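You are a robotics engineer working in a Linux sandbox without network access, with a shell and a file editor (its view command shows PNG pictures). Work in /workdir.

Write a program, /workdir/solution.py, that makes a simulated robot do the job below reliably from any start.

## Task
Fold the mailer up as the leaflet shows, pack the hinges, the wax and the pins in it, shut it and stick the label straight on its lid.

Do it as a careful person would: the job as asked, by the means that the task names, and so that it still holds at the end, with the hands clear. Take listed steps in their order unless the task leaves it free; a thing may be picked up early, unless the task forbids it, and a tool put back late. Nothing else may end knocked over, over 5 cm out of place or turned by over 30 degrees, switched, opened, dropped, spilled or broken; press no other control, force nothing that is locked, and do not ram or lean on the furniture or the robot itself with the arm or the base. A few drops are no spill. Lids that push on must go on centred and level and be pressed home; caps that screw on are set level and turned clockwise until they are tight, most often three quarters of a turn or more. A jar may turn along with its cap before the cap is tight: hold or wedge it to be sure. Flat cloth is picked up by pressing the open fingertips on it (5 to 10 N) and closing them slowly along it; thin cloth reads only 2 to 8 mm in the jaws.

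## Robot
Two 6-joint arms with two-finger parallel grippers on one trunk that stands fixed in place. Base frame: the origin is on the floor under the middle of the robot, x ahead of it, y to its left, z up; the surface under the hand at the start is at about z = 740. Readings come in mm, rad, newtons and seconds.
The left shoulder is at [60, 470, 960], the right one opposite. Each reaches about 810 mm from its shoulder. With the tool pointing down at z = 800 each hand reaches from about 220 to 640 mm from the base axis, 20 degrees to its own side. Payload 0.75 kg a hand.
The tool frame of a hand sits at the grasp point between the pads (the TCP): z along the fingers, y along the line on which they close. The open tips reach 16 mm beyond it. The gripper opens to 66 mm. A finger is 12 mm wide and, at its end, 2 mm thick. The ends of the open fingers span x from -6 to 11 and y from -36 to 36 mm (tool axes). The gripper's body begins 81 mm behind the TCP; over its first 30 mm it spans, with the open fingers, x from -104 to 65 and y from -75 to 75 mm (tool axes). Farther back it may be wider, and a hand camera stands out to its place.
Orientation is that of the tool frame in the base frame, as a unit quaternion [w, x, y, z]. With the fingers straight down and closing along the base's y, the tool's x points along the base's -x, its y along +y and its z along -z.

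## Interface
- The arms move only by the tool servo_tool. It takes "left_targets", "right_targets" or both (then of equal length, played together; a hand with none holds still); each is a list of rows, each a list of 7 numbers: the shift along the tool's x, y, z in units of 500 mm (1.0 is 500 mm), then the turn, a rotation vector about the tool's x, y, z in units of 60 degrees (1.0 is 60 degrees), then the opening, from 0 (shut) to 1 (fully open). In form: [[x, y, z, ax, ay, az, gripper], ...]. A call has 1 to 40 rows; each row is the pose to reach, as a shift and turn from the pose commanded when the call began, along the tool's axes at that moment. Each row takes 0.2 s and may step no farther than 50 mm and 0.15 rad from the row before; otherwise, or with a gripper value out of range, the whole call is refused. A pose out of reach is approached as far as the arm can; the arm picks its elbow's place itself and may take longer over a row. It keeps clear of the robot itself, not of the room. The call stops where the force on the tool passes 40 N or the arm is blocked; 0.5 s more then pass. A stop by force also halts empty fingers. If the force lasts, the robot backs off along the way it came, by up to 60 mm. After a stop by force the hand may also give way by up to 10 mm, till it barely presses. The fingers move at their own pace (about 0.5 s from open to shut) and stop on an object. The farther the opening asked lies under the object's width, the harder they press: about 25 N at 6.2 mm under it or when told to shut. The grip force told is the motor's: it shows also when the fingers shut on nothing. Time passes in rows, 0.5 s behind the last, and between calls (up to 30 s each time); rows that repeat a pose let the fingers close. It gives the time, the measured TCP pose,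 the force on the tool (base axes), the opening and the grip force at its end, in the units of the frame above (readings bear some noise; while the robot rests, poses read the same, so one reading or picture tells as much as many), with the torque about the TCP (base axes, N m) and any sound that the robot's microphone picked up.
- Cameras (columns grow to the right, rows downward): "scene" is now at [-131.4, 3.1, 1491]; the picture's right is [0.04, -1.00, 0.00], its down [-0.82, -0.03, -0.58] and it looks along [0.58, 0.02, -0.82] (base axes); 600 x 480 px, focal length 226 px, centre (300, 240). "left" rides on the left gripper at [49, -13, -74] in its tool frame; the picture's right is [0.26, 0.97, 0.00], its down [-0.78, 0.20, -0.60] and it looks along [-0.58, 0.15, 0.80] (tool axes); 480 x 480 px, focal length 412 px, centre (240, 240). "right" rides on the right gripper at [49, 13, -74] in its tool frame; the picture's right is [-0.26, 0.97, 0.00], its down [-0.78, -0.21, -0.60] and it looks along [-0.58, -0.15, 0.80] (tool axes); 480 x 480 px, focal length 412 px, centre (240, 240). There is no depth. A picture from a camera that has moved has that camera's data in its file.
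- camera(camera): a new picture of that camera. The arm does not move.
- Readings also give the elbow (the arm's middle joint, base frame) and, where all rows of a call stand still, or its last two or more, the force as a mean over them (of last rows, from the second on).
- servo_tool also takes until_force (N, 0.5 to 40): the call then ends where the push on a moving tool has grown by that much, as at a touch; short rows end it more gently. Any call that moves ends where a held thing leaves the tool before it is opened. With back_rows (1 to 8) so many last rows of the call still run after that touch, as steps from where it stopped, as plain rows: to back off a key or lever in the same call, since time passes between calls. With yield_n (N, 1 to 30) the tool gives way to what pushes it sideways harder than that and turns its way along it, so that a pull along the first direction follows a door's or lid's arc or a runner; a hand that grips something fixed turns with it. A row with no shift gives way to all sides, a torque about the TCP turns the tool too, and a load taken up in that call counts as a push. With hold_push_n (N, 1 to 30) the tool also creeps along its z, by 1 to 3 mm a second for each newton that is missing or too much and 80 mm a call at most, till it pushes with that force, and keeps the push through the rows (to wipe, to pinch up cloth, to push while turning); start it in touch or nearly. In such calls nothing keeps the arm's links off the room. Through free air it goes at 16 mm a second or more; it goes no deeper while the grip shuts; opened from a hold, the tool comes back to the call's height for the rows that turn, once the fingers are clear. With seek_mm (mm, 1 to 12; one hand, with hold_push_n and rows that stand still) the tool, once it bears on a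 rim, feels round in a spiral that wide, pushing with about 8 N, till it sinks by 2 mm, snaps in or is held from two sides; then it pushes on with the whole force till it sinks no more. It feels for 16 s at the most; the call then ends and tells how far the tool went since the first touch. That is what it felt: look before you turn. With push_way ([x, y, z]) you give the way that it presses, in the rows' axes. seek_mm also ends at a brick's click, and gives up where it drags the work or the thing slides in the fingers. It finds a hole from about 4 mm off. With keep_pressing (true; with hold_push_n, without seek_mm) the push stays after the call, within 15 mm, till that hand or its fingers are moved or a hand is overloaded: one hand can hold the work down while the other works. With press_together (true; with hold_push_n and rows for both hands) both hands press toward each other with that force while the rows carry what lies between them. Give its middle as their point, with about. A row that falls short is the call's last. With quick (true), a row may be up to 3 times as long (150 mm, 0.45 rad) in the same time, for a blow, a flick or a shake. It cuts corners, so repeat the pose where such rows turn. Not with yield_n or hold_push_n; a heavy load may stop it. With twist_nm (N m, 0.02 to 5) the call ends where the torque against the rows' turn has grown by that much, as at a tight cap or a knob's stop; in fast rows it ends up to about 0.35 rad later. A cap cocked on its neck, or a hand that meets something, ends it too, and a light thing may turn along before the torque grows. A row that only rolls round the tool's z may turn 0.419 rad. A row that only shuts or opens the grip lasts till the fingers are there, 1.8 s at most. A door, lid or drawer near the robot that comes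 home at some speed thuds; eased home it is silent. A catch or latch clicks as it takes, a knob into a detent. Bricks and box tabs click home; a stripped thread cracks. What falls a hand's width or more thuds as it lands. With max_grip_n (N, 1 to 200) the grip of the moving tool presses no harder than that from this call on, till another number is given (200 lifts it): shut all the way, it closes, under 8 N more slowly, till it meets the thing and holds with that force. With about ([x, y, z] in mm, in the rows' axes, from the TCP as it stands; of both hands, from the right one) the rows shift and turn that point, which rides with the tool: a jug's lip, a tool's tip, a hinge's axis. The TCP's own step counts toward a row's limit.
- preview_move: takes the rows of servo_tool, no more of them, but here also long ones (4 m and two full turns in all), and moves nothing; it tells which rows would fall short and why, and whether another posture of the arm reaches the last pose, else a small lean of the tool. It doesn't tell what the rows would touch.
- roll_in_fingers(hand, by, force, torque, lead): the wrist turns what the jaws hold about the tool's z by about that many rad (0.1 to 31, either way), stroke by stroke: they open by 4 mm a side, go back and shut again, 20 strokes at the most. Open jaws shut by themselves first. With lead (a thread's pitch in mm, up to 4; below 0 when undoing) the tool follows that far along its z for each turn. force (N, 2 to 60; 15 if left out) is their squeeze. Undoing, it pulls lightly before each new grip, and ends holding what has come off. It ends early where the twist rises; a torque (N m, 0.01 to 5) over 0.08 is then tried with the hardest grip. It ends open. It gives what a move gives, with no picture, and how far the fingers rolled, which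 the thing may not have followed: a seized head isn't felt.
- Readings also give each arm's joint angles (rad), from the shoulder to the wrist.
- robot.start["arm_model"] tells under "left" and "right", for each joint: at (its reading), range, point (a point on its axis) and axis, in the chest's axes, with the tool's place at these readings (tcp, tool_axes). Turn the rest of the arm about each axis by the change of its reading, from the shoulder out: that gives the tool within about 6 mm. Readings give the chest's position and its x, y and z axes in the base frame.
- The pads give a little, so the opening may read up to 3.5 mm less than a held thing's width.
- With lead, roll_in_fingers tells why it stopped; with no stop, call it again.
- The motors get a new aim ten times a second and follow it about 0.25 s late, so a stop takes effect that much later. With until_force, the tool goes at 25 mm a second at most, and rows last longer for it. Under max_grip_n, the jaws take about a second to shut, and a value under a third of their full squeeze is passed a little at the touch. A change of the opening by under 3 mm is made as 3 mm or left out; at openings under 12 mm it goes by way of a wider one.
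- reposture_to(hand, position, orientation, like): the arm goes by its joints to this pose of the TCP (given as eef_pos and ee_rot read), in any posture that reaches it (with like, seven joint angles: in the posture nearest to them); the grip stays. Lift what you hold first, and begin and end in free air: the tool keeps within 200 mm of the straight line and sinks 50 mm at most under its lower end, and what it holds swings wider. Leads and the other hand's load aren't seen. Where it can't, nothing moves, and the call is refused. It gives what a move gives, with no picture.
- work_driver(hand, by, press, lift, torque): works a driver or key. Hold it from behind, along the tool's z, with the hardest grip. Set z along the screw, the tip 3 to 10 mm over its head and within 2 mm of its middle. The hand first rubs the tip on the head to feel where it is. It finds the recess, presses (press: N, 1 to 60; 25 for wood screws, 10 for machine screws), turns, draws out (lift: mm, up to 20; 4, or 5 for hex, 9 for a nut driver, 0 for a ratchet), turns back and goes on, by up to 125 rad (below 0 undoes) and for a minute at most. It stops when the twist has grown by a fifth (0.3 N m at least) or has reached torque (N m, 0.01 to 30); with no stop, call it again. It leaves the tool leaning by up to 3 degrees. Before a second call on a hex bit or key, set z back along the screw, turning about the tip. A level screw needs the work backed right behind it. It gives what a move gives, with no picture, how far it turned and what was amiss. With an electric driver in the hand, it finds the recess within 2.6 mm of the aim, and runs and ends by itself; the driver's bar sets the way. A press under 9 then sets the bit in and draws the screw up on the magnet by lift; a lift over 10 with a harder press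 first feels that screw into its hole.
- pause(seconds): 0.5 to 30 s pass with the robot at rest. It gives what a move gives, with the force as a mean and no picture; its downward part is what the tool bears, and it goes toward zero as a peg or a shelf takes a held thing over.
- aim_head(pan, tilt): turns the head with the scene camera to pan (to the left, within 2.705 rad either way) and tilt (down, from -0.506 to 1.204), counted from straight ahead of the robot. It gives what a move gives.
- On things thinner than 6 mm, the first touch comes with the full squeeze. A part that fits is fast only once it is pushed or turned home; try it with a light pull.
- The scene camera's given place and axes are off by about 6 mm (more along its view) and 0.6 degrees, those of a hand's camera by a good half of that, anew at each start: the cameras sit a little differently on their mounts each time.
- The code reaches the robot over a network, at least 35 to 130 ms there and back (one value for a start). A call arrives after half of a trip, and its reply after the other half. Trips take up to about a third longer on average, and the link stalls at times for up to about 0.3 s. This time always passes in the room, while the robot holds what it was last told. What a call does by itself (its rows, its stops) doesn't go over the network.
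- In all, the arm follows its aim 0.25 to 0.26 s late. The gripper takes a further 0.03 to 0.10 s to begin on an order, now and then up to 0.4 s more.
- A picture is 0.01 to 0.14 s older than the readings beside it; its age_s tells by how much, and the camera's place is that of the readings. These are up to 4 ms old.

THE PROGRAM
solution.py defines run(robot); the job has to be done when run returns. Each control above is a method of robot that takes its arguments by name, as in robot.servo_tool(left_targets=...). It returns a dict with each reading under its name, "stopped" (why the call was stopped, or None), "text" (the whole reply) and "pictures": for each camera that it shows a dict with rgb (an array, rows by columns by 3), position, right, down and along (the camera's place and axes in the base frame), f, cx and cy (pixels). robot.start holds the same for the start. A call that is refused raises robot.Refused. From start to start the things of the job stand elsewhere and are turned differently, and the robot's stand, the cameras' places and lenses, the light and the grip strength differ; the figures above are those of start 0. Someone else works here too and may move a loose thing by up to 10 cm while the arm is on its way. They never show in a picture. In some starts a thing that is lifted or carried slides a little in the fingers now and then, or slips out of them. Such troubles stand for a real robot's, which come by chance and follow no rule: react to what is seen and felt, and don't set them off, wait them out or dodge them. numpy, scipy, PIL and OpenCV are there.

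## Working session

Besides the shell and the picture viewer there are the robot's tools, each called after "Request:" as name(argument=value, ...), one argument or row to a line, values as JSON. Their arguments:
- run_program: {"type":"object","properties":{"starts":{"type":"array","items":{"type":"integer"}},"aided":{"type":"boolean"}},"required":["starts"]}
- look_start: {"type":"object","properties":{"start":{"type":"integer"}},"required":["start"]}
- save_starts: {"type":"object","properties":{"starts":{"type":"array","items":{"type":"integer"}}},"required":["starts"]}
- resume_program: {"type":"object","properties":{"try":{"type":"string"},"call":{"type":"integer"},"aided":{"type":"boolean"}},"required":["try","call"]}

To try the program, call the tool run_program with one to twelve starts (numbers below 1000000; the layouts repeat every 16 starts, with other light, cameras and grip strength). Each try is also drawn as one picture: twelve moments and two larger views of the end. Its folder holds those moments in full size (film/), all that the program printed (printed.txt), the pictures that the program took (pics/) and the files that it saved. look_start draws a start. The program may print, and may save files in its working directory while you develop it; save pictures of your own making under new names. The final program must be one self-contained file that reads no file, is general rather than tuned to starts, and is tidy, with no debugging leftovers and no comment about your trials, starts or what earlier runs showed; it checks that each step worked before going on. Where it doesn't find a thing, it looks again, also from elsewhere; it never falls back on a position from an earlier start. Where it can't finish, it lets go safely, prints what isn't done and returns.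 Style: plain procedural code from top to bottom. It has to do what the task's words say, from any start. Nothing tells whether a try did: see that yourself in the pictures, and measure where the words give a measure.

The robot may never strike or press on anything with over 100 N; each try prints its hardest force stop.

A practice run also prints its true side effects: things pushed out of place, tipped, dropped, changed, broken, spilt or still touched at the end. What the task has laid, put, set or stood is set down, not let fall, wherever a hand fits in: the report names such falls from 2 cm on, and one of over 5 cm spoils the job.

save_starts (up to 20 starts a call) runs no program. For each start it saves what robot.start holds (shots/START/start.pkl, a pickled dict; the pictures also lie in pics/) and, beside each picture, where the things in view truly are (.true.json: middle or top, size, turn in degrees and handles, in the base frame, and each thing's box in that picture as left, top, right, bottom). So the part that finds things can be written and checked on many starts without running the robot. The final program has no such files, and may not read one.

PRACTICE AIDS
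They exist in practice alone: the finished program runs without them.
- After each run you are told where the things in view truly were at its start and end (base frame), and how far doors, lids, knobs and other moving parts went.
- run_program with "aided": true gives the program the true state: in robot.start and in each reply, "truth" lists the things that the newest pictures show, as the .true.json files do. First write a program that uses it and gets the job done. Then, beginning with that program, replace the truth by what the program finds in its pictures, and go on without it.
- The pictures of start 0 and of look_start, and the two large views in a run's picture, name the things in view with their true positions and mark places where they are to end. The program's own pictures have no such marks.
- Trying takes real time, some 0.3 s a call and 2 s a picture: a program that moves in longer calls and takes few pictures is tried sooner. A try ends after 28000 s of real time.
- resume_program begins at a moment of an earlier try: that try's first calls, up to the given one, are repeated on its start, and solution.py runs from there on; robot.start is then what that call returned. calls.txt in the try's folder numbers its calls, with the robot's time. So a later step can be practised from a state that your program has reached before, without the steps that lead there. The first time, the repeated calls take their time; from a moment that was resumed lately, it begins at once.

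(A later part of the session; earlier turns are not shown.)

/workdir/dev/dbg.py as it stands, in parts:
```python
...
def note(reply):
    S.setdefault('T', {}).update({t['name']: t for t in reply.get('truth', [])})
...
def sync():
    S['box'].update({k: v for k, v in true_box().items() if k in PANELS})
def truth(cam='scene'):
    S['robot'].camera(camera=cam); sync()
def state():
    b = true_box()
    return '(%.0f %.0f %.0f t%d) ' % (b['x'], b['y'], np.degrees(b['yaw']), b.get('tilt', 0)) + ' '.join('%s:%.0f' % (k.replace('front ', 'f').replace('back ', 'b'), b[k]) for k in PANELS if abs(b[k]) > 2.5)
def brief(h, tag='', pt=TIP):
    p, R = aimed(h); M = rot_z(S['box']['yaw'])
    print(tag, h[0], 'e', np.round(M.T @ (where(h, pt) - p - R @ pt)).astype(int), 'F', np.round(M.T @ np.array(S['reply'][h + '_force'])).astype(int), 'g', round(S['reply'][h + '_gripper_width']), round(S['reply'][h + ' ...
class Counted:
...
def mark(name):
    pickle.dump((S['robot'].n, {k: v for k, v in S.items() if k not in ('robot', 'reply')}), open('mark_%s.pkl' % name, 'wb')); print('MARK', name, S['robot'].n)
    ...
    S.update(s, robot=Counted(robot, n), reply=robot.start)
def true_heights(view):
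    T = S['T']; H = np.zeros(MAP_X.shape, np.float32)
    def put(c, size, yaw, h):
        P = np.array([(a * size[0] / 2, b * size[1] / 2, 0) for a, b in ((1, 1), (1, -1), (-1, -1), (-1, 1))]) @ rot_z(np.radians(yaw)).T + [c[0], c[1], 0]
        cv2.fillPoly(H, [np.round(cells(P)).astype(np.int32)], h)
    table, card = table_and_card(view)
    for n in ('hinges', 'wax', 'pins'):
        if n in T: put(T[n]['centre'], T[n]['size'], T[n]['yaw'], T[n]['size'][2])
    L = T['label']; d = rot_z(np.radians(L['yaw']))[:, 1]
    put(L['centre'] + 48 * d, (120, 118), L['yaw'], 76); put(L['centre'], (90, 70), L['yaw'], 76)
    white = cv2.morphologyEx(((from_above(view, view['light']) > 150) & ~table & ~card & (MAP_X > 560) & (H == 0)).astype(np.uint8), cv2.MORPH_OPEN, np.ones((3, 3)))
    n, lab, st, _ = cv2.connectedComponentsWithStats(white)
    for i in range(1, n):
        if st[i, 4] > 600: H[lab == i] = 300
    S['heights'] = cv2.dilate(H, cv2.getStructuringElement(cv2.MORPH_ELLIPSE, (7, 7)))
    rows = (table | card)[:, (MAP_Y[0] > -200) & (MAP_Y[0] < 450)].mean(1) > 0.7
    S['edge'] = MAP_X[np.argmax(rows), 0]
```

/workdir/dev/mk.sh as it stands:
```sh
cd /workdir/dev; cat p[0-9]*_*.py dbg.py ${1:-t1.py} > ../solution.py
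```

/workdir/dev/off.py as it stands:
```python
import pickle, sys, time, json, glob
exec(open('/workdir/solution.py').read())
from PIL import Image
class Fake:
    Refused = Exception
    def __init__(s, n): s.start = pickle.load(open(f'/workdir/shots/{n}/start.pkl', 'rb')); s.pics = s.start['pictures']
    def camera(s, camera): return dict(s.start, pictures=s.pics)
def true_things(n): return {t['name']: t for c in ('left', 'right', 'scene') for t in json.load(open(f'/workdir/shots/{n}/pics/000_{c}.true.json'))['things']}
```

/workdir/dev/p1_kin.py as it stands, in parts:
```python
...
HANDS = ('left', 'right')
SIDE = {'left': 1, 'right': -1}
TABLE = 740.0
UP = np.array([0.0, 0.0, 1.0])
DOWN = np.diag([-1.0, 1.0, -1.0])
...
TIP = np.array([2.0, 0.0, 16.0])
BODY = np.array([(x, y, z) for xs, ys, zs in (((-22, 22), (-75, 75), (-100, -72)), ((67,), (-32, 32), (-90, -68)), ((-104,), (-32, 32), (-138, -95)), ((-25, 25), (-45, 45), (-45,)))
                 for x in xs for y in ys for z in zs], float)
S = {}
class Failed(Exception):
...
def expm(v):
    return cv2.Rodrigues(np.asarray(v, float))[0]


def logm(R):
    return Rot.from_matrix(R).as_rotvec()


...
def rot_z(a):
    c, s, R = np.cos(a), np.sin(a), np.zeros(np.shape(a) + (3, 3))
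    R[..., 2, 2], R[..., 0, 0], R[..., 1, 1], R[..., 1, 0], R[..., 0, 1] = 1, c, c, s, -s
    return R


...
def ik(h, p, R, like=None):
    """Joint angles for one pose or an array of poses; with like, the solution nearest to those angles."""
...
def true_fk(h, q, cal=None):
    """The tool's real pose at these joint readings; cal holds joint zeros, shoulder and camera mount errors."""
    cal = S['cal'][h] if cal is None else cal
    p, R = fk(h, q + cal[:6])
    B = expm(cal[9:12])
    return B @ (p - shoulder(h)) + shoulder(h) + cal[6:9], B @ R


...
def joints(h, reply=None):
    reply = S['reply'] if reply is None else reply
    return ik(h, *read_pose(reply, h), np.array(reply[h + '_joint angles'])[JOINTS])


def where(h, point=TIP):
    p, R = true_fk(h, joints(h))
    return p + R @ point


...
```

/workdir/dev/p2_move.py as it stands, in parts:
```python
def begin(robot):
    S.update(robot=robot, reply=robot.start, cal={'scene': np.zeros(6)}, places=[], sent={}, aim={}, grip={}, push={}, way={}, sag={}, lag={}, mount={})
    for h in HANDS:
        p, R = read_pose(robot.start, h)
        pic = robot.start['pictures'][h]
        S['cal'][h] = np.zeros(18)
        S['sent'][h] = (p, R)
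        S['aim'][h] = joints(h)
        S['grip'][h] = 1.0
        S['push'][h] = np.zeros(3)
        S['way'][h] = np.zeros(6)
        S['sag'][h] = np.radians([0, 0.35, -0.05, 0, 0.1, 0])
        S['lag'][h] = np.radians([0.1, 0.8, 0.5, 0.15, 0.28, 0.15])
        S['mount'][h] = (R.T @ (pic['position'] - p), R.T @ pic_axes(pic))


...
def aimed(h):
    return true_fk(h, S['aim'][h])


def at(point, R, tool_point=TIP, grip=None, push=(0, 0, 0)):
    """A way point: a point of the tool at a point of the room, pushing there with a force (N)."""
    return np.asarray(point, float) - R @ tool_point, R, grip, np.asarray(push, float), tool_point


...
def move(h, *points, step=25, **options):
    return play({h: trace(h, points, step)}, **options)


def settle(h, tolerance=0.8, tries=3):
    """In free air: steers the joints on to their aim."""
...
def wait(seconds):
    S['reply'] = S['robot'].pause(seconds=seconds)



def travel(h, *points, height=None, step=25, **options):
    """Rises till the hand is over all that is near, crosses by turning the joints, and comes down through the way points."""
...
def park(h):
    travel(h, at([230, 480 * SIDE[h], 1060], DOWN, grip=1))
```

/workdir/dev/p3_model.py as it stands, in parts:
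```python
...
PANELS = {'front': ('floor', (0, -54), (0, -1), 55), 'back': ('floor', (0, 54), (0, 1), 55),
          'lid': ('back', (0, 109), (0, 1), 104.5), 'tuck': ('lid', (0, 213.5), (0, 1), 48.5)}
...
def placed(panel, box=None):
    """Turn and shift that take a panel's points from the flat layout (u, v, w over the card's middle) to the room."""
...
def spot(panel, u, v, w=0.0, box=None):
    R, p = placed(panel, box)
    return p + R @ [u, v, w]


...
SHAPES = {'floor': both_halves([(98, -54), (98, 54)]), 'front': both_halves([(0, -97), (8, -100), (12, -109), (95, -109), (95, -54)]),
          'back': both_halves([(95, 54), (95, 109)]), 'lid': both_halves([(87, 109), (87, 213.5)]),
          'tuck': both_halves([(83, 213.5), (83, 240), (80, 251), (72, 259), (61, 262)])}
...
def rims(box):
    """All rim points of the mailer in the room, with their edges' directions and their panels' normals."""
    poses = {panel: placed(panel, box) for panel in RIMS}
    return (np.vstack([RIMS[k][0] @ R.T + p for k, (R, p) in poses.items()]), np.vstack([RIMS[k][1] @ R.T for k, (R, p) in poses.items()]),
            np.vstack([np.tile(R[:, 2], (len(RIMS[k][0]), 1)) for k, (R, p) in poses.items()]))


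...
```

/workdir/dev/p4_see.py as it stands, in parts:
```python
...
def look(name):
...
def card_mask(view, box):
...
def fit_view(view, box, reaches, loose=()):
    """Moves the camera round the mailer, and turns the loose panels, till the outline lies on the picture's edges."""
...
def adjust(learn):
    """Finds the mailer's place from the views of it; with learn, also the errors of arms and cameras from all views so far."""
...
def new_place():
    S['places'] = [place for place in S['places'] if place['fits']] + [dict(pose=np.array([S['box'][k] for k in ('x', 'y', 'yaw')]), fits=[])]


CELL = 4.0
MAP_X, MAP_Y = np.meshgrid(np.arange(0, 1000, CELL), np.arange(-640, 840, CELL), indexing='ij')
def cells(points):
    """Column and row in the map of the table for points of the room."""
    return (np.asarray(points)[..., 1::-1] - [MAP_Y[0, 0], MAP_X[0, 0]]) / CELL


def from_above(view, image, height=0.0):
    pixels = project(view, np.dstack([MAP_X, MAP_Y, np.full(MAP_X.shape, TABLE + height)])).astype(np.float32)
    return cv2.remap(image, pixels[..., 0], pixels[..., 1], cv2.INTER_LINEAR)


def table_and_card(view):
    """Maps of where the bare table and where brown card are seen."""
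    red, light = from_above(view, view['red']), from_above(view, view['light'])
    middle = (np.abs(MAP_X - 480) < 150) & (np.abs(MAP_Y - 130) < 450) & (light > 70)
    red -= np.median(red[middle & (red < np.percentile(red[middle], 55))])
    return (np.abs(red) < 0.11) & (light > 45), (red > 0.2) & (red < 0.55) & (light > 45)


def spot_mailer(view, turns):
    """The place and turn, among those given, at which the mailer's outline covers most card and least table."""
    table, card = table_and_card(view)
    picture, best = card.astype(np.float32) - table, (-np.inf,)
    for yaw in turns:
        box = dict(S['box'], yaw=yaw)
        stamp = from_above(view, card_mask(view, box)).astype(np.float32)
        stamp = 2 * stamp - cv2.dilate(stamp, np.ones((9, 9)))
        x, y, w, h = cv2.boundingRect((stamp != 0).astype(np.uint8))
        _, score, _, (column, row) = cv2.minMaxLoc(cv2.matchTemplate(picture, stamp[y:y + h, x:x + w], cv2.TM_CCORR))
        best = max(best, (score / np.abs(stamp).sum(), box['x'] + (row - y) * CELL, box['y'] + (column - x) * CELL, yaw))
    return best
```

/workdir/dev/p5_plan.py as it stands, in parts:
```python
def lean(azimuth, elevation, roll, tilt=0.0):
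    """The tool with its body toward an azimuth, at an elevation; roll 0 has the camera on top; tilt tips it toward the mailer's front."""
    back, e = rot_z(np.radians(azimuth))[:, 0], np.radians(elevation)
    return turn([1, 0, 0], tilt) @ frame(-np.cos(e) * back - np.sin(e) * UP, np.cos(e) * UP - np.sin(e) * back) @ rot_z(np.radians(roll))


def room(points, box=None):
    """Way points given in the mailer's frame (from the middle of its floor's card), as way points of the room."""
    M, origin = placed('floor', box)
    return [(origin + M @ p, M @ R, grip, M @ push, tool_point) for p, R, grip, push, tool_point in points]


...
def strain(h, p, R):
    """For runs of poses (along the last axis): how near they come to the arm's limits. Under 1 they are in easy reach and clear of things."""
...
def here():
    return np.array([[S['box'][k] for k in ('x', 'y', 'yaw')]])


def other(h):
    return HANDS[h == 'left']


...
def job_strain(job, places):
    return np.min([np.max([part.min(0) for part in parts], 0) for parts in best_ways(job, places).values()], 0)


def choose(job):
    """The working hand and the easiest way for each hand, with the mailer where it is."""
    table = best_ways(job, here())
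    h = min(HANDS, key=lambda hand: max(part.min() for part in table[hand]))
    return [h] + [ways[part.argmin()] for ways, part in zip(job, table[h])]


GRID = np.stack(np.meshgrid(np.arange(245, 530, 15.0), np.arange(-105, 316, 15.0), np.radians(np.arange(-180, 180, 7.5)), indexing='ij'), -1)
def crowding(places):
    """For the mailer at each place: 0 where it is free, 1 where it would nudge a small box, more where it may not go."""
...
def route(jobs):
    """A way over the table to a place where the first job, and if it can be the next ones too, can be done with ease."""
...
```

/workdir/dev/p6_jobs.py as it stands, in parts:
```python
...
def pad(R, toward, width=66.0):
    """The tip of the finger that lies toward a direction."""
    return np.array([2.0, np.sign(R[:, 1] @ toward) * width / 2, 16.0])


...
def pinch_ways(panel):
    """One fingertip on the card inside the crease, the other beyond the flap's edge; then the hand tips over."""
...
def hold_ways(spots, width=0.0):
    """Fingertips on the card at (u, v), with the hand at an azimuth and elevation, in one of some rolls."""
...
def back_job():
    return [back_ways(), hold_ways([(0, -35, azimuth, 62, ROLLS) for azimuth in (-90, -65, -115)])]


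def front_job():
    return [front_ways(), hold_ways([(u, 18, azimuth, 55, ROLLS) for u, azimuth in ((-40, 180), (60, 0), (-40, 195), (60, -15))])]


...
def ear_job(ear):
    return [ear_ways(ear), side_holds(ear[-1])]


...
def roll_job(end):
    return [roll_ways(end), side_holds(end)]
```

View /workdir/m.png

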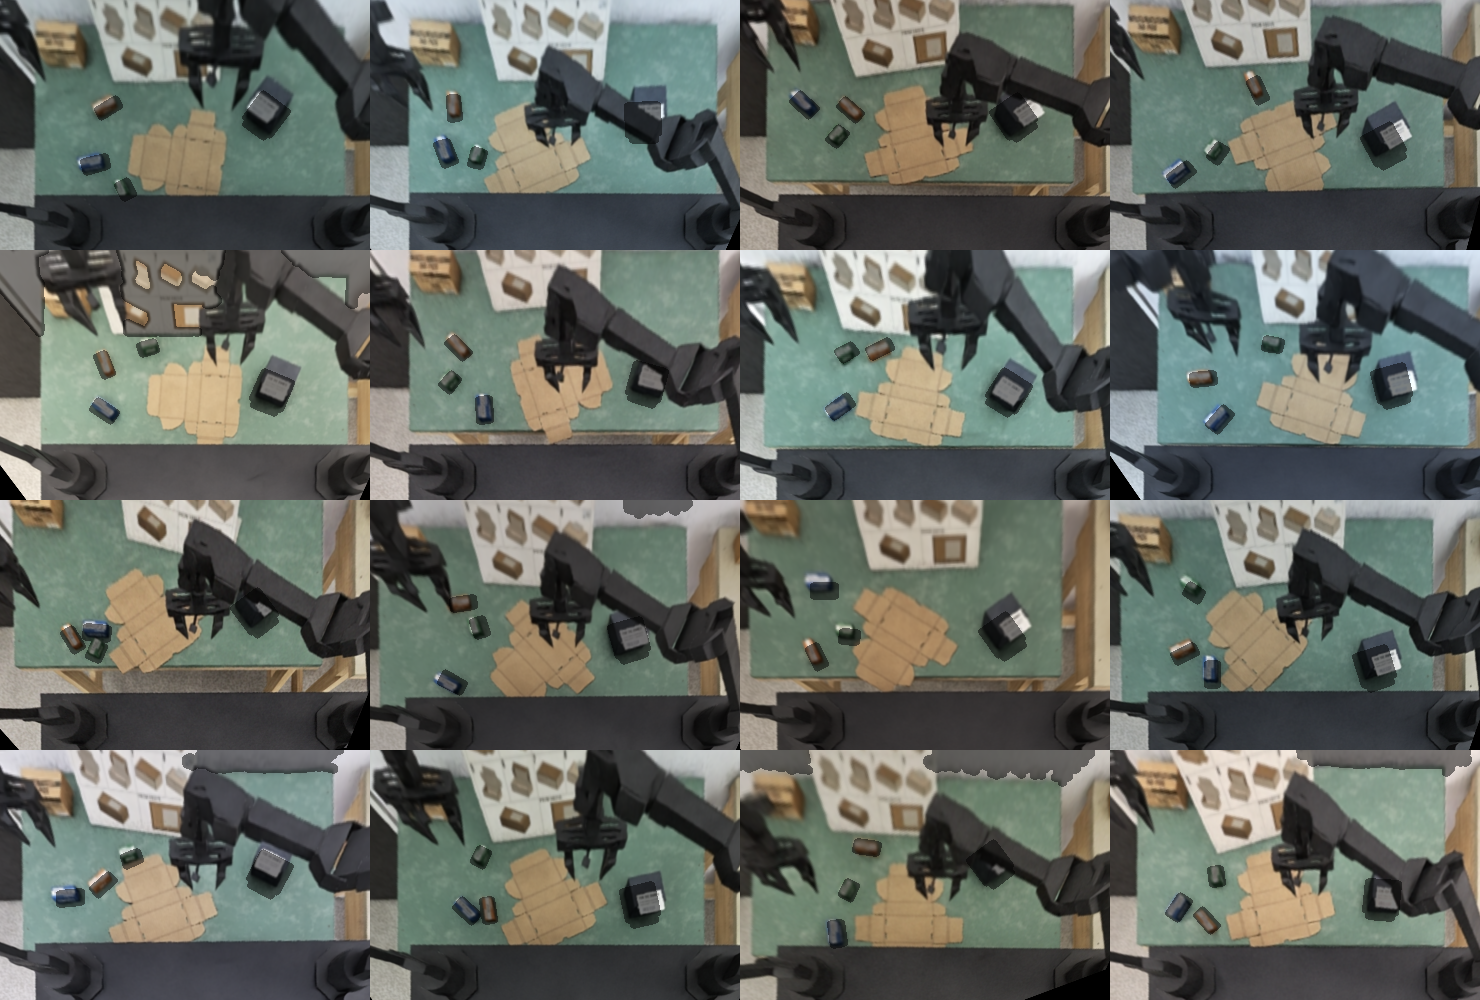

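```bash
cd /workdir; python3 - <<'EOF'
s=open('/workdir/dev/p4_see.py').read()
a=s.index('def table_and_card(view):'); b=s.index('def spot_mailer')
s=s[:a]+'''def tints(view):
    """Redness and blueness of each pixel, counted from the table's own green."""
    tint = np.log(view['rgb'][..., ::2] / view['rgb'][..., 1:2])
    above = from_above(view, tint)[(np.abs(MAP_X - 480) < 150) & (np.abs(MAP_Y - 130) < 450) & (from_above(view, view['light']) > 70)]
    return np.moveaxis(tint - np.median(above[above[:, 0] < np.percentile(above[:, 0], 55)], 0), -1, 0)


def table_and_card(view):
    """Maps of where the bare table and where brown card are seen."""
    red, blue, light = (from_above(view, image) for image in (*tints(view), view['light']))
    return (np.abs(red) < 0.1) & (np.abs(blue) < 0.12) & (light > 50), (red > 0.18) & (red < 0.55) & (blue < -0.04) & (blue > -0.4) & (light > 50)


def disk(radius):
    return cv2.getStructuringElement(cv2.MORPH_ELLIPSE, (2 * radius + 1, 2 * radius + 1))


def map_things(view):
    """The table's near edge, and a map of how high the things round the mailer stand: small boxes, the dark label feeder, tall things."""
    table, card = table_and_card(view)
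    mailer = cv2.dilate(from_above(view, card_mask(view, S['box'])), disk(2)) > 0
    S['edge'] = MAP_X[np.argmax((table[:, 110:280].mean(1) > 0.3) & (MAP_X[:, 0] > 170)), 0]
    things = cv2.morphologyEx((~table & ~mailer & (MAP_X > S['edge'] + 15)).astype(np.uint8), cv2.MORPH_OPEN, disk(2))
    count, blobs, stats, _ = cv2.connectedComponentsWithStats(things)
    light, heights = from_above(view, view['light']), np.zeros(count, np.float32)
    for k in range(1, count):
        area, dark = stats[k, 4] * CELL ** 2, np.mean(light[blobs == k] < 0.6 * np.median(light[table]))
        heights[k] = 0 if area < 900 else 76 if 12000 < area < 60000 and dark > 0.45 else 26 if area < 25000 else 300
    S['heights'] = cv2.dilate(heights[blobs], disk(2))


'''+s[b:]
open('/workdir/dev/p4_see.py','w').write(s)
s=open('/workdir/dev/dbg.py').read()
s=s[:s.index('def true_heights')]
open('/workdir/dev/dbg.py','w').write(s)
EOF
cat > dev/t1.py <<'EOF'
def run(robot):
    begin(Counted(robot, 0)); S['box'] = dict({k: 0.0 for k in PANELS}, x=420., y=100., yaw=0.)
    park('right'); park('left')
    r = S['robot'].camera(camera='scene')
    pickle.dump((r['pictures']['scene'], r['truth']), open('parked.pkl', 'wb'))
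EOF
sh dev/mk.sh
```

```text
(no output)
```

Request:
run_program(
  starts=[8],
  aided=true,
)

```text
start 8: the program ran to its end; ended at 12 s after 4 calls; force stops 0; side effects: none; picture: runs/029_start8/film.png
truly, at the start (base frame, mm): mailer middle [457.0, 205.0, 741.0], turned -54.0 degrees; hinges middle [466.0, 449.0, 753.0], turned -93.0 degrees; mailer inside top [460.0, 207.0, 743.0], turned -54.0 degrees; wax middle [438.0, 547.0, 750.0], turned -149.0 degrees; pins middle [391.0, 452.0, 752.0], turned 157.0 degrees; label middle [513.0, -208.0, 815.0], turned -53.0 degrees; mailer front wall middle [391.0, 157.0, 741.0], turned to 0.0 degrees (shut 90.0, open 0.0); mailer right front ear middle [461.0, 62.0, 741.0], turned to -0.0 degrees (shut 90.0, open 0.0); mailer left inner wall middle [348.0, 357.0, 741.0], turned to 0.0 degrees (shut 90.0, open 0.0); mailer left front ear middle [323.0, 254.0, 741.0], turned to -0.0 degrees (shut 90.0, open 0.0); mailer left wall top middle [366.0, 332.0, 741.0], turned to 0.0 degrees (shut 90.0, open 0.0); mailer left outer wall middle [384.0, 307.0, 741.0], turned to -0.0 degrees (shut 90.0, open 0.0); mailer left back ear middle [453.0, 348.0, 741.0], turned to 0.0 degrees (shut 90.0, open 0.0); mailer right outer wall middle [530.0, 102.0, 741.0], turned to -0.0 degrees (shut 90.0, open 0.0); mailer right wall top middle [548.0, 77.0, 741.0], turned to 0.0 degrees (shut 90.0, open 0.0); mailer left lid wing middle [527.0, 386.0, 741.0], turned to 0.0 degrees (shut 90.0, open 0.0)
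truly, at the end (base frame, mm): mailer middle [457.0, 205.0, 741.0], turned -54.0 degrees; hinges middle [466.0, 449.0, 753.0], turned -93.0 degrees; mailer inside top [460.0, 207.0, 743.0], turned -54.0 degrees; wax middle [438.0, 547.0, 750.0], turned -149.0 degrees; pins middle [391.0, 452.0, 752.0], turned 157.0 degrees; label middle [513.0, -208.0, 815.0], turned -53.0 degrees; mailer left inner wall middle [348.0, 357.0, 741.0], turned to 0.0 degrees (shut 90.0, open 0.0); mailer left wall top middle [366.0, 332.0, 741.0], turned to 0.0 degrees (shut 90.0, open 0.0); mailer left outer wall middle [384.0, 307.0, 741.0], turned to -0.0 degrees (shut 90.0, open 0.0); mailer left front ear middle [323.0, 254.0, 741.0], turned to -0.0 degrees (shut 90.0, open 0.0); mailer left back ear middle [453.0, 348.0, 741.0], turned to 0.0 degrees (shut 90.0, open 0.0)
truly, parts that move: mailer front wall turns from 90 (shut) to 0 (open) degrees: 0 at the start, 0 to 0 on the way, 0 at the end; mailer right front ear turns from 90 (shut) to 0 (open) degrees: -0 at the start, -0 to -0 on the way, -0 at the end; mailer left inner wall turns from 90 (shut) to 0 (open) degrees: 0 at the start, 0 to 0 on the way, 0 at the end; mailer left front ear turns from 90 (shut) to 0 (open) degrees: -0 at the start, -0 to -0 on the way, -0 at the end; mailer left wall top turns from 90 (shut) to 0 (open) degrees: 0 at the start, 0 to 0 on the way, 0 at the end; mailer left outer wall turns from 90 (shut) to 0 (open) degrees: -0 at the start, -0 to -0 on the way, -0 at the end; mailer left back ear turns from 90 (shut) to 0 (open) degrees: 0 at the start, 0 to 0 on the way, 0 at the end; mailer right outer wall turns from 90 (shut) to 0 (open) degrees: -0 at the start, -0 to -0 on the way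, -0 at the end
```

```bash
cd /workdir; cat >> dev/off.py <<'EOF'
def fake_heights(n):
    begin(Fake(n)); T = S['T'] = true_things(n); m = T['mailer']
    S['box'] = dict({k: 0.0 for k in PANELS}, x=m['centre'][0], y=m['centre'][1], yaw=np.radians(m['yaw']))
    view = look('scene'); map_things(view); H = np.zeros(MAP_X.shape, np.float32)
    def put(c, size, yaw, h):
        P = np.array([(a * size[0] / 2, b * size[1] / 2, 0) for a, b in ((1, 1), (1, -1), (-1, -1), (-1, 1))]) @ rot_z(np.radians(yaw)).T + [c[0], c[1], 0]
        cv2.fillPoly(H, [np.round(cells(P)).astype(np.int32)], h)
    table, card = table_and_card(view)
    for k in ('hinges', 'wax', 'pins'): put(T[k]['centre'], T[k]['size'], T[k]['yaw'], T[k]['size'][2])
    L = T['label']; d = rot_z(np.radians(L['yaw']))[:, 1]
    put(L['centre'] + 48 * d, (120, 118), L['yaw'], 76); put(L['centre'], (90, 70), L['yaw'], 76)
    white = cv2.morphologyEx(((from_above(view, view['light']) > 140) & ~table & ~card & (MAP_X > 560) & (H == 0)).astype(np.uint8), cv2.MORPH_OPEN, np.ones((3, 3)))
    k, lab, st, _ = cv2.connectedComponentsWithStats(white)
    for i in range(1, k):
        if st[i, 4] > 600:
            hull = cv2.convexHull(np.argwhere(lab == i)[:, ::-1].astype(np.int32)); cv2.fillPoly(H, [hull], 300)
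            x0 = MAP_X[lab == i].min()
            if x0 < 800: H[(MAP_X > x0 + 10) & (MAP_Y > -50) & (MAP_Y < 300)] = 300
    S['heights'] = cv2.dilate(H, disk(2))
    return view
def draw(im, box, col):
    for k, sh in SHAPES.items():
        R, p = placed(k, box); cv2.polylines(im, [np.round(cells(np.c_[sh, np.zeros(len(sh))] @ R.T + p)).astype(np.int32)], True, col, 1)
def montage(tiles, cols=4, name='m.png'):
    while len(tiles) % cols: tiles.append(0 * tiles[0])
    Image.fromarray(np.vstack([np.hstack(tiles[i:i + cols]) for i in range(0, len(tiles), cols)])).save('/workdir/' + name)
EOF
cat > /tmp/o.py <<'EOF'
exec(open('/workdir/dev/off.py').read())
fake_heights(7); S['heights'] *= 0; S['edge'] = 200
b = S['box']; b.update(tuck=18, front=18, **{'inner-': 14, 'inner+': 14})
jobs = dict(tuck=[pinch_ways('tuck')], fpinch=[pinch_ways('front')], back=back_job(), front=front_job(), bear=ear_job('back ear-'), fear=ear_job('front ear-'), ipinch=[pinch_ways('inner-')], roll=roll_job('-'),
  bearR=ear_job('back ear+'), fearR=ear_job('front ear+'), ipinchR=[pinch_ways('inner+')], rollR=roll_job('+'))
P = GRID.reshape(-1, 3)
res = {}
for k, j in jobs.items():
    t = time.time(); res[k] = job_strain(j, P).reshape(GRID.shape[:3]); print(k, round(time.time() - t, 1), (res[k] < 1).mean().round(3), (res[k] < .7).mean().round(3))
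pickle.dump(res, open('/tmp/res.pkl', 'wb'))
tiles = []
for k in res:
    r = res[k][::-1, ::-1][:, :, ::2]
    im = np.where(r[..., None] < 1, np.stack([r * 255, 255 - r * 100, 0 * r], -1).clip(0, 255), 60).astype('u1')
    row = np.hstack([np.pad(im[:, :, i], ((1, 1), (1, 1), (0, 0))) for i in range(24)])
    row = cv2.resize(row, None, fx=2.5, fy=2.5, interpolation=0); cv2.putText(row, k, (2, 14), 0, .5, (255, 255, 255)); tiles.append(row)
for i in range(24): cv2.putText(tiles[0], str(-180 + 15 * i), (int(i * 77.5) + 10, 45), 0, .5, (255, 255, 255))
montage(tiles, 1)
EOF
python3 /tmp/o.py
```

```text
tuck 0.3 0.361 0.276
fpinch 0.2 0.458 0.338
back 6.3 0.17 0.122
front 4.4 0.216 0.129
bear 1.2 0.047 0.02
fear 1.3 0.118 0.054
ipinch 0.2 0.409 0.306
roll 2.4 0.077 0.035
bearR 1.4 0.048 0.022
fearR 1.2 0.114 0.053
ipinchR 0.3 0.409 0.306
rollR 2.5 0.079 0.037
```

View /workdir/m.png

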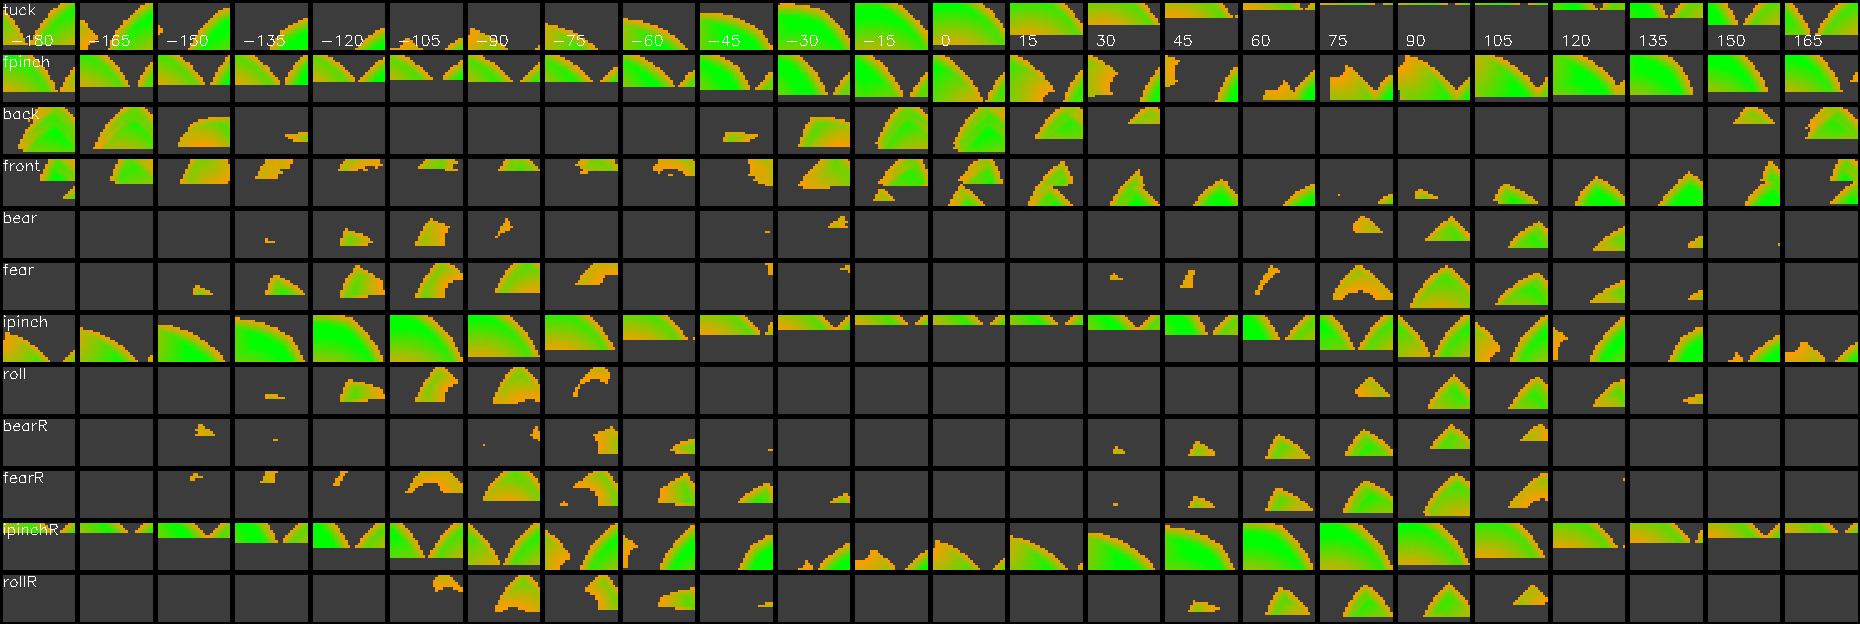

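```bash
cd /workdir; cat > /tmp/o.py <<'EOF'
exec(open('/workdir/dev/off.py').read())
tiles = []
for n in map(int, sys.argv[1:]):
    view = fake_heights(n); b = S['box']
    im = from_above(view, view['rgb']).clip(0,255).astype('u1'); im[S['heights']>0] //= 2
    steps = [('i-', lambda: [pinch_ways('inner-')], {'inner-': 14}), ('i+', lambda: [pinch_ways('inner+')], {'inner+': 14}), ('fp', lambda: [pinch_ways('front')], {'front': 18}), ('tp', lambda: [pinch_ways('tuck')], {'tuck': 18}),
      ('back', back_job, {'back': 90, 'lid': -25}), ('front', front_job, {'front': 90})]
    for e in '-+': steps += [(k[0] + 'e' + e, lambda k=k, e=e: ear_job(k + e), {k + e: 90}) for k in ('back ear', 'front ear')]
    for e in '+-': steps += [('roll' + e, lambda e=e: roll_job(e), {'outer' + e: 90, 'top' + e: 90, 'inner' + e: 90})]
    out = '%d E%d (%.0f %.0f %.0f)' % (n, S['edge'], b['x'], b['y'], np.degrees(b['yaw']))
    for i, (name, job, res) in enumerate(steps):
        if job_strain(job(), here())[0] > .85:
            try:
                path = route([s[1]() for s in steps[i:i + 4]])
                b.update(x=path[-1][0], y=path[-1][1], yaw=path[-1][2])
                out += ' ->(%.0f %.0f %.0f%s)' % (b['x'], b['y'], np.degrees(b['yaw']), ' !' * int(crowding(path).max() > 0))
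                draw(im, b, (255, 0, 0))
            except Failed: out += ' FAIL'
        out += ' %s:%.1f' % (name, job_strain(job(), here())[0]); b.update(res)
    print(out, flush=True)
EOF
(python3 /tmp/o.py 0 1 2 3 4 5 6 7 > /tmp/a.txt &  python3 /tmp/o.py 8 9 10 11 12 13 14 15 > /tmp/b.txt; wait); cat /tmp/a.txt /tmp/b.txt
```

```text
0 E216 (345 48 -8) ->(380 150 -112 !) i-:0.1 i+:0.7 fp:0.3 ->(395 135 -22) tp:0.0 back:0.7 front:0.8 ->(350 60 90) be-:0.5 fe-:0.5 be+:0.3 fe+:0.5 ->(335 30 82) roll+:0.1 roll-:0.7
1 E224 (317 170 -66) ->(380 150 -112) i-:0.1 i+:0.7 fp:0.3 ->(380 120 -22 !) tp:0.0 back:0.5 front:0.6 ->(380 75 90) be-:0.5 fe-:0.4 be+:0.7 fe+:0.7 ->(350 15 82) roll+:0.1 roll-:0.6
2 E272 (393 126 -75) i-:0.5 ->(440 60 150) i+:0.4 fp:0.7 tp:0.8 back:0.6 ->(425 15 -180) front:0.0 ->(350 30 90) be-:0.5 fe-:0.5 be+:0.4 fe+:0.5 roll+:0.3 ->(365 -30 90) roll-:0.2
3 E232 (448 137 110) ->(395 120 -128) i-:0.0 i+:0.6 fp:0.6 ->(380 75 -30) tp:0.0 back:0.4 front:0.8 ->(350 90 90) be-:0.6 fe-:0.5 be+:0.6 fe+:0.6 ->(350 45 75) roll+:0.1 ->(350 75 -120) roll-:0.3
4 E220 (399 -9 -4) ->(380 135 -120) i-:0.0 i+:0.6 fp:0.4 ->(365 135 -22) tp:0.1 back:0.6 front:0.7 ->(350 105 90) be-:0.6 fe-:0.5 be+:0.8 fe+:0.8 ->(320 0 82) roll+:0.2 roll-:0.6
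5 E276 (440 143 -162) ->(410 150 -128) i-:0.0 i+:0.4 fp:0.5 ->(410 105 -22) tp:0.0 back:0.5 front:0.6 ->(380 75 90) be-:0.5 fe-:0.4 be+:0.7 fe+:0.7 ->(365 0 75) roll+:0.4 roll-:0.8
6 E212 (355 154 -102) i-:0.3 i+:0.8 ->(335 150 -38) fp:0.0 tp:0.0 back:0.6 ->(305 105 105 !) front:0.3 be-:0.7 fe-:0.4 ->(320 15 82) be+:0.3 fe+:0.4 roll+:0.1 roll-:0.7
7 E220 (365 29 -107) i-:0.2 i+:0.6 ->(350 120 -45) fp:0.0 tp:0.0 back:0.7 ->(320 60 112) front:0.4 be-:0.7 fe-:0.6 ->(350 0 75) be+:0.2 fe+:0.2 roll+:0.3 roll-:0.8
8 E332 (457 205 -54) i-:0.6 FAIL i+:9.0 fp:0.4 FAIL tp:9.0 FAIL back:9.0 ->(470 90 -105) front:0.5 ->(410 105 -98) be-:0.8 fe-:0.7 ->(455 180 -98) be+:1.0 ->(470 90 -90) fe+:0.5 ->(425 45 -98) roll+:0.8 roll-:0.6
9 E212 (417 105 42) i-:0.5 ->(410 90 105 !) i+:0.4 fp:0.5 ->(395 285 22 !) tp:0.8 FAIL back:9.0 ->(305 105 105 !) front:0.3 be-:0.7 ->(320 135 82) fe-:0.8 be+:0.7 fe+:0.7 roll+:0.7 ->(290 -15 90) roll-:0.4
10 E292 (470 170 58) i-:0.7 FAIL i+:9.0 FAIL fp:9.0 FAIL tp:9.0 FAIL back:9.0 FAIL front:9.0 ->(365 90 90 !) be-:0.6 ->(365 135 90) fe-:0.5 ->(365 60 90) be+:0.4 fe+:0.4 roll+:0.4 ->(395 0 68 !) roll-:0.9
11 E232 (383 215 -45) ->(380 180 -120 !) i-:0.0 i+:0.1 fp:0.5 ->(380 135 -22) tp:0.0 back:0.6 front:0.6 ->(350 105 -120) be-:0.5 fe-:0.5 ->(320 60 75) be+:0.2 fe+:0.2 roll+:0.2 ->(350 75 -120 !) roll-:0.3
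12 E232 (303 180 -70) ->(380 150 -120 !) i-:0.0 i+:0.5 fp:0.4 ->(380 60 -30 !) tp:0.0 back:0.5 front:0.8 ->(350 105 90) be-:0.6 fe-:0.5 be+:0.8 fe+:0.8 roll+:0.8 ->(335 -30 98) roll-:0.1
13 E216 (341 107 -65) ->(350 45 -112) i-:0.0 i+:0.6 ->(335 105 -60) fp:0.0 tp:0.6 ->(395 90 -22) back:0.5 front:0.6 ->(350 105 -120) be-:0.5 fe-:0.5 ->(350 45 75) be+:0.1 fe+:0.1 roll+:0.1 ->(350 75 -120) roll-:0.3
14 E212 (289 159 -90) i-:0.7 i+:0.8 ->(335 135 -45) fp:0.0 tp:0.0 back:0.7 ->(305 105 105) front:0.3 be-:0.7 fe-:0.4 ->(335 45 82) be+:0.2 fe+:0.3 roll+:0.2 roll-:0.7
15 E212 (346 159 -76) i-:0.7 ->(410 120 82 !) i+:0.2 fp:0.7 ->(365 120 -15) tp:0.2 back:0.4 front:0.6 ->(365 90 90) be-:0.6 fe-:0.5 be+:0.7 fe+:0.7 roll+:0.7 ->(335 75 -112) roll-:0.5
```

```bash
cd /workdir; cat > dev/p7_look.py <<'EOF'
def viewpoints(h, targets, distances, lowest):
    """Reachable poses of a hand, clear of everything, from which its camera looks at one of the targets; with their joint angles."""
    draw, (offset, axes) = S['dice'].uniform, S['mount'][h]
    R = np.array([lean(draw(-180, 180), draw(48, 90), draw(-180, 180)) for _ in range(1500)])
    along = R @ axes[:, 2]
    p = np.array(targets)[S['dice'].integers(len(targets), size=len(R))] - along * draw(*distances, (len(R), 1)) - R @ offset
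    body = p[:, None] + np.vstack([BODY, TIP]) @ R.swapaxes(1, 2)
    card = rims(S['box'])[0][::4]
    clear = np.linalg.norm(body[:, ::3, None] - card, axis=-1).min((1, 2)) > 55
    good = clear & (along[:, 2] < -np.sin(np.radians(lowest))) & (strain(h, p[:, None], R[:, None]) < 0.75) & (body[..., 2].min(1) > TABLE + 95) & (p[:, 1] * SIDE[h] > -170)
    return p[good], R[good], ik(h, p[good], R[good])


def look_from(h, p, R):
    travel(h, at(p, R, np.zeros(3), 1), height=None)
    return look(h)


def calibrate(h, count):
    """Looks at the flat blank from many postures, and learns from that where the hand and its camera really are."""
    p, R, q = viewpoints(h, [spot('floor', u, v) for u in (-60, 0, 60) for v in (-20, 50, 120)], (230, 300), 48)
    if len(p) < count:
        raise Failed('the %s hand cannot get a good look at the mailer' % h)
    weighted, chosen = q * [2, 2, 2, 1.2, 1.5, 0.6], [int(np.argmin(R[:, 2] @ S['mount'][h][1][:, 2]))]
    while len(chosen) < count:
        chosen.append(int(np.linalg.norm(weighted[:, None] - weighted[chosen], axis=-1).min(1).argmax()))
    k, known = chosen[0], sum(fit['name'] == h for place in S['places'] for fit in place['fits'])
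    while chosen:
        k = min(chosen, key=lambda i: np.abs(q[i] - q[k]).max())
        chosen.remove(k)
        view = look_from(h, p[k], R[k])
        box = S['box'] if known > 2 else dict(S['box'], **dict(zip(('x', 'y', 'yaw'), spot_mailer(view, S['box']['yaw'] + np.radians(np.arange(-12, 13, 3)))[1:])))
        fit = fit_view(view, box, (25, 15, 8, 4, 3, 3))
        print(h, 'view', fit and (fit['good'], round(fit['share'], 2)))
        if fit and fit['good'] > 60 and fit['share'] > 0.5:
            S['places'][-1]['fits'].append(fit)
            known += 1
            if known in (1, 2, 4, 7) or not chosen:
                adjust(True)
    print('cal', adjust(True), np.degrees(S['cal'][h][:6]), S['cal'][h][6:9], S['cal'][h][12:15])


def locate(h=None):
    """Finds the mailer anew: roughly in the scene camera, then closely by a hand's camera from two sides."""
    box = S['box']
    h = h or HANDS[int(box['y'] < 0)]
    park(other(h))
    p, R, q = viewpoints(h, [spot('floor', 0, -10)], (270, 380), 58)
    new_place()
    cost = np.abs(q - S['aim'][h]).max(1)
    for _ in range(4):
        k = cost.argmin()
        cost += 4 * np.exp(-(np.linalg.norm(p - p[k], axis=1) / 90) ** 2)
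        view = look_from(h, p[k], R[k])
        if not S['places'][-1]['fits']:
            score, box['x'], box['y'], box['yaw'] = spot_mailer(view, box['yaw'] + np.radians(np.arange(-24, 25, 3)))
        sync()
        fit = fit_view(view, box, (14, 8, 4, 3, 3))
        if fit and fit['good'] > 50 and fit['share'] > 0.4:
            S['places'][-1]['fits'].append(fit)
            rms = adjust(False)
            print('seen %.1f %.1f %.1f' % (box['x'], box['y'], np.degrees(box['yaw'])), fit['good'], round(fit['share'], 2), round(rms, 2), state())
            if len(S['places'][-1]['fits']) == 2:
                return
    raise Failed('the mailer cannot be seen well enough')


EOF
cat > dev/p8_fold.py <<'EOF'
def with_push(point, push):
    return (*point[:3], np.asarray(push, float), point[4])


def with_grip(point, width):
    return (*point[:2], width / 66, *point[3:])


def shifted(point, shift):
    return (point[0] + shift, *point[1:])


def press_on(h, point, force=18):
    travel(h, shifted(point, 60 * UP), shifted(point, 10 * UP))
    settle(h)
    move(h, point, with_push(point, -force * UP), step=5)


def lift_off(h, height=90):
    """Takes the push off where the hand has got to, and lifts it."""
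    p, R = true_fk(h, joints(h))
    move(h, at(p + 4 * UP, R, np.zeros(3)), at(p + height * UP, R, np.zeros(3)), step=20)


def slide(path):
    """Two fingertips press on the floor and slide the mailer along the path, taking a new hold where the arm runs out."""
    path = np.vstack([here(), path[1:]])
    while len(path) > 1:
        best = (0,)
        for h in HANDS:
            for way in hold_ways([(u, -8, -90, 80, (0, 180)) for u in (-28, 0, 28)], 66):
                points = [room(way, dict(S['box'], x=x, y=y, yaw=yaw))[0] for x, y, yaw in path]
                p, R = np.array([point[0] for point in points]), np.array([point[1] for point in points])
                strains = [strain(h, p[:n + 1], R[:n + 1]) for n in range(len(path))]
                n = sum(s < 0.97 for s in strains)
                best = max(best, (n, -strains[n - 1], h, points[:n]), key=lambda option: option[:2])
        if best[0] < 2:
            raise Failed('no hand can slide the mailer on')
        n, _, h, points = best
        park(other(h))
        press_on(h, points[0], 22)
        pulls = [b[0] - a[0] for a, b in zip(points, points[1:])]
        move(h, *[with_push(point, 5 * pull / max(np.linalg.norm(pull), 8) - 22 * UP) for point, pull in zip(points[1:], pulls)], step=9)
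        brief(h, 'slid %d/%d' % (n, len(path)))
        lift_off(h)
        S['box'].update(zip(('x', 'y', 'yaw'), path[n - 1]))
        locate(h)
        path = np.vstack([here(), path[n:]])


def bring(jobs):
    """Sees to it that the mailer lies where the first of the jobs can be done."""
    for _ in range(5):
        if job_strain(jobs[0], here())[0] < 0.93:
            return choose(jobs[0])
        for h in HANDS:
            park(h)
        map_things(look('scene'))
        path = route(jobs)
        print('route', len(path), path[-1] * [1, 1, 57.3])
        slide(path)
    raise Failed('the mailer could not be brought to a place for the next step')


def pinch_up(h, way):
    """Pinches a flat flap's edge against the card, and tips the hand so that the edge lifts and stays a little raised."""
    (p, R0, _, _, tip), (_, R1, _, _, _) = room(way)
    foot, spin = p + R0 @ tip, logm(R0.T @ R1) / 41

    def tipped(degrees, width, grip, force):
        return at(foot, R0 @ expm(spin * degrees), tip * [1, width / 66, 1], grip / 66, -force * UP)

    park(other(h))
    travel(h, shifted(tipped(0, 66, 66, 0), 8 * UP))
    settle(h)
    move(h, tipped(0, 66, 66, 0), tipped(0, 66, 66, 18), step=4, max_grip_n=8)
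    for _ in range(4):
        move(h, tipped(0, 63, 53, 18))
        if S['reply'][h + '_gripper_force'] > 6:
            break
    w = S['reply'][h + '_gripper_width'] + 1.5
    move(h, *[tipped(a, w, w - 7, 18) for a in (1, 2, 3, 4, 6, 9, 13)], tipped(23, w - 1, w - 7, 15), tipped(41, w - 2, w - 7, 11))
    wait(6)
    brief(h, 'pinch')
    move(h, tipped(24, w, w - 7, 11), tipped(24, 66, 66, 11))
    lift_off(h, 60)


def sweep(h, way, holder, rest=8):
    """The other hand holds the floor down; this one follows the way, stays at its end while the crease sets, and draws back."""
    points = room(way)
    park(h)
    press_on(other(h), room(holder)[0])
    travel(h, shifted(points[0], 15 * UP), points[0])
    settle(h)
    for k, p in enumerate(points[1:]):
        move(h, p, step=9); brief(h, k, p[4])
    settle(h); brief(h, 'end')
    wait(rest)
    truth(); print(state())
    return points


def draw_back(h, *points):
    p, R = aimed(h)
    move(h, *points, *([] if points else [at(p - 40 * R[:, 2] + 30 * UP, R, np.zeros(3))]), step=15)
    park(h)
    lift_off(other(h))


EOF
python3 - <<'EOF'
s=open('/workdir/dev/p2_move.py').read()
s=s.replace("places=[], sent={}","places=[], dice=np.random.default_rng(1), sent={}")
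s=s.replace("""    travel(h, at([230, 480 * SIDE[h], 1060], DOWN, grip=1))""","""    home = at([230, 480 * SIDE[h], 1060], DOWN, grip=1)
    if np.linalg.norm(aimed(h)[0] - home[0]) > 25:
        travel(h, home)""")
open('/workdir/dev/p2_move.py','w').write(s)
EOF
cat > dev/t1.py <<'EOF'
def run(robot):
    begin(Counted(robot, 0)); note(robot.start)
    box = S['box'] = dict({k: 0.0 for k in PANELS}, x=420., y=100., yaw=0.)
    park('right'); park('left')
    view = look('scene')
    _, box['x'], box['y'], box['yaw'] = spot_mailer(view, np.radians(np.arange(-180, 180, 4)))
    new_place(); S['places'][-1]['fits'].append(fit_view(view, box, (4, 3, 2))); adjust(False)
    map_things(view)
    for h in HANDS:
        calibrate(h, 14); park(h)
    print(here() * [1, 1, 57.3], state())
    mark('cal')
    order = ['inner-', 'inner+', 'front', 'tuck']
    for i, k in enumerate(order):
        pinch_up(*bring([[pinch_ways(x)] for x in order[i:]] + [back_job()]))
        truth(); print(k, state()); locate()
    h, way, holder = bring([back_job(), front_job()])
    mark('back')
    sweep(h, way, holder); draw_back(h); truth(); print(state())
EOF
sh dev/mk.sh
```

```text
(no output)
```

Request:
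run_program(
  starts=[7],
  aided=true,
)

```text
start 7: the program crashed; ended at 230 s after 83 calls; force stops 0; side effects: none; picture: runs/030_start7/film.png
truly, at the start (base frame, mm): mailer middle [365.0, 29.0, 741.0], turned -107.0 degrees; hinges middle [320.0, 397.0, 753.0], turned -41.0 degrees; mailer inside top [369.0, 28.0, 743.0], turned -107.0 degrees; wax middle [482.0, 465.0, 750.0], turned -83.0 degrees; pins middle [619.0, 186.0, 752.0], turned 80.0 degrees; label middle [417.0, -301.0, 815.0], turned -75.0 degrees; mailer left inner wall middle [420.0, 207.0, 741.0], turned to 0.0 degrees (shut 90.0, open 0.0); mailer left wall top middle [411.0, 179.0, 741.0], turned to 0.0 degrees (shut 90.0, open 0.0); mailer left front ear middle [324.0, 166.0, 741.0], turned to -0.0 degrees (shut 90.0, open 0.0); mailer left outer wall middle [402.0, 149.0, 741.0], turned to -0.0 degrees (shut 90.0, open 0.0); mailer right front ear middle [253.0, -61.0, 741.0], turned to -0.0 degrees (shut 90.0, open 0.0); mailer right outer wall middle [327.0, -92.0, 741.0], turned to -0.0 degrees (shut 90.0, open 0.0); mailer front wall middle [287.0, 53.0, 741.0], turned to 0.0 degrees (shut 90.0, open 0.0); mailer right wall top middle [318.0, -121.0, 741.0], turned to 0.0 degrees (shut 90.0, open 0.0); mailer left back ear middle [477.0, 118.0, 741.0], turned to 0.0 degrees (shut 90.0, open 0.0); mailer right inner wall middle [309.0, -150.0, 741.0], turned to 0.0 degrees (shut 90.0, open 0.0)
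truly, at the end (base frame, mm): mailer middle [364.0, 28.0, 742.0], turned -107.0 degrees; hinges middle [320.0, 397.0, 753.0], turned -41.0 degrees; mailer inside top [368.0, 27.0, 743.0], turned -107.0 degrees; wax middle [482.0, 465.0, 750.0], turned -83.0 degrees; pins middle [619.0, 186.0, 752.0], turned 80.0 degrees; label middle [417.0, -301.0, 815.0], turned -75.0 degrees; mailer back wall middle [442.0, 4.0, 742.0], turned to -0.0 degrees (shut 90.0, open 0.0); mailer lid middle [518.0, -20.0, 742.0], turned to -0.0 degrees (shut 90.0, open 0.0); mailer left back ear middle [476.0, 117.0, 742.0], turned to 0.0 degrees (shut 90.0, open 0.0); mailer left lid wing middle [551.0, 82.0, 742.0], turned to 0.0 degrees (shut 90.0, open 0.0); mailer left outer wall middle [402.0, 148.0, 742.0], turned to -0.0 degrees (shut 90.0, open 0.0); mailer right back ear middle [406.0, -109.0, 742.0], turned to 0.0 degrees (shut 90.0, open 0.0); mailer right lid wing middle [487.0, -122.0, 742.0], turned to 0.0 degrees (shut 90.0, open 0.0); mailer left wall top middle [411.0, 178.0, 742.0], turned to 0.7 degrees (shut 90.0, open 0.0); mailer front wall middle [287.0, 52.0, 742.0], turned to 0.0 degrees (shut 90.0, open 0.0); mailer tuck flap middle [591.0, -42.0, 742.0], turned to 0.0 degrees (shut 90.0, open 0.0)
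truly, parts that move: mailer left inner wall turns from 90 (shut) to 0 (open) degrees: 0 at the start, 0 to 33.9 on the way, 15.7 at the end; mailer left wall top turns from 90 (shut) to 0 (open) degrees: 0 at the start, 0 to 12.7 on the way, 0.7 at the end; mailer left front ear turns from 90 (shut) to 0 (open) degrees: -0 at the start, -0 to -0 on the way, 0 at the end; mailer left outer wall turns from 90 (shut) to 0 (open) degrees: -0 at the start, -0.1 to -0 on the way, -0 at the end; mailer right front ear turns from 90 (shut) to 0 (open) degrees: -0 at the start, -0 to -0 on the way, 0 at the end; mailer right outer wall turns from 90 (shut) to 0 (open) degrees: -0 at the start, -0 to -0 on the way, 0 at the end; mailer front wall turns from 90 (shut) to 0 (open) degrees: 0 at the start, 0 to 0 on the way, 0 at the end; mailer right wall top turns from 90 (shut) to 0 (open) degrees: 0 at the start, 0 to 0 on the way, -0 at the end
left view None
left view None
left view (np.int64(111), np.float64(0.74))
left view None
left view (np.int64(184), np.float64(0.72))
left view (np.int64(220), np.float64(0.78))
left view (np.int64(247), np.float64(0.73))
left view (np.int64(127), np.float64(0.71))
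left view (np.int64(105), np.float64(0.73))
left view (np.int64(166), np.float64(0.61))
left view (np.int64(96), np.float64(0.63))
left view (np.int64(123), np.float64(0.77))
left view (np.int64(76), np.float64(0.54))
left view (np.int64(125), np.float64(0.57))
cal 0.4723965690552823 [ 1.3  0.1 -0.1 -4.2 -0.1 -1.2] [-2.6 -0.1 -1.5] [-3.  -1.8 -2.1]
right view None
right view (np.int64(158), np.float64(0.77))
right view (np.int64(152), np.float64(0.83))
right view (np.int64(119), np.float64(0.92))
right view (np.int64(64), np.float64(0.54))
right view (np.int64(209), np.float64(0.81))
right view (np.int64(160), np.float64(0.65))
right view (np.int64(160), np.float64(0.77))
right view (np.int64(173), np.float64(0.72))
right view (np.int64(113), np.float64(0.53))
right view (np.int64(151), np.float64(0.62))
right view (np.int64(99), np.float64(0.65))
right view (np.int64(97), np.float64(0.74))
right view (np.int64(191), np.float64(0.76))
cal 0.5050822248468101 [ 0.3  0.7  0.1 -0.5 -1.3  1.2] [-1.6  2.6 -0.4] [-1.8 -2.1  2.9]
[[ 366.8   30.9 -107.1]] (365 29 -107 t0) 
MARK cal 64
pinch l e [-1 -1 -1] F [-6 -6 19] g 58 4 (365 29 -107 t0) top-:10 inner-:34
inner- (364 28 -107 t0) inner-:16
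Traceback (most recent call last):
  File "solution.py", line 972, in run
    truth(); print(k, state()); locate()
                                ~~~~~~^^
  File "solution.py", line 805, in locate
    raise Failed('the mailer cannot be seen well enough')
<run_path>.Failed: the mailer cannot be seen well enough
```

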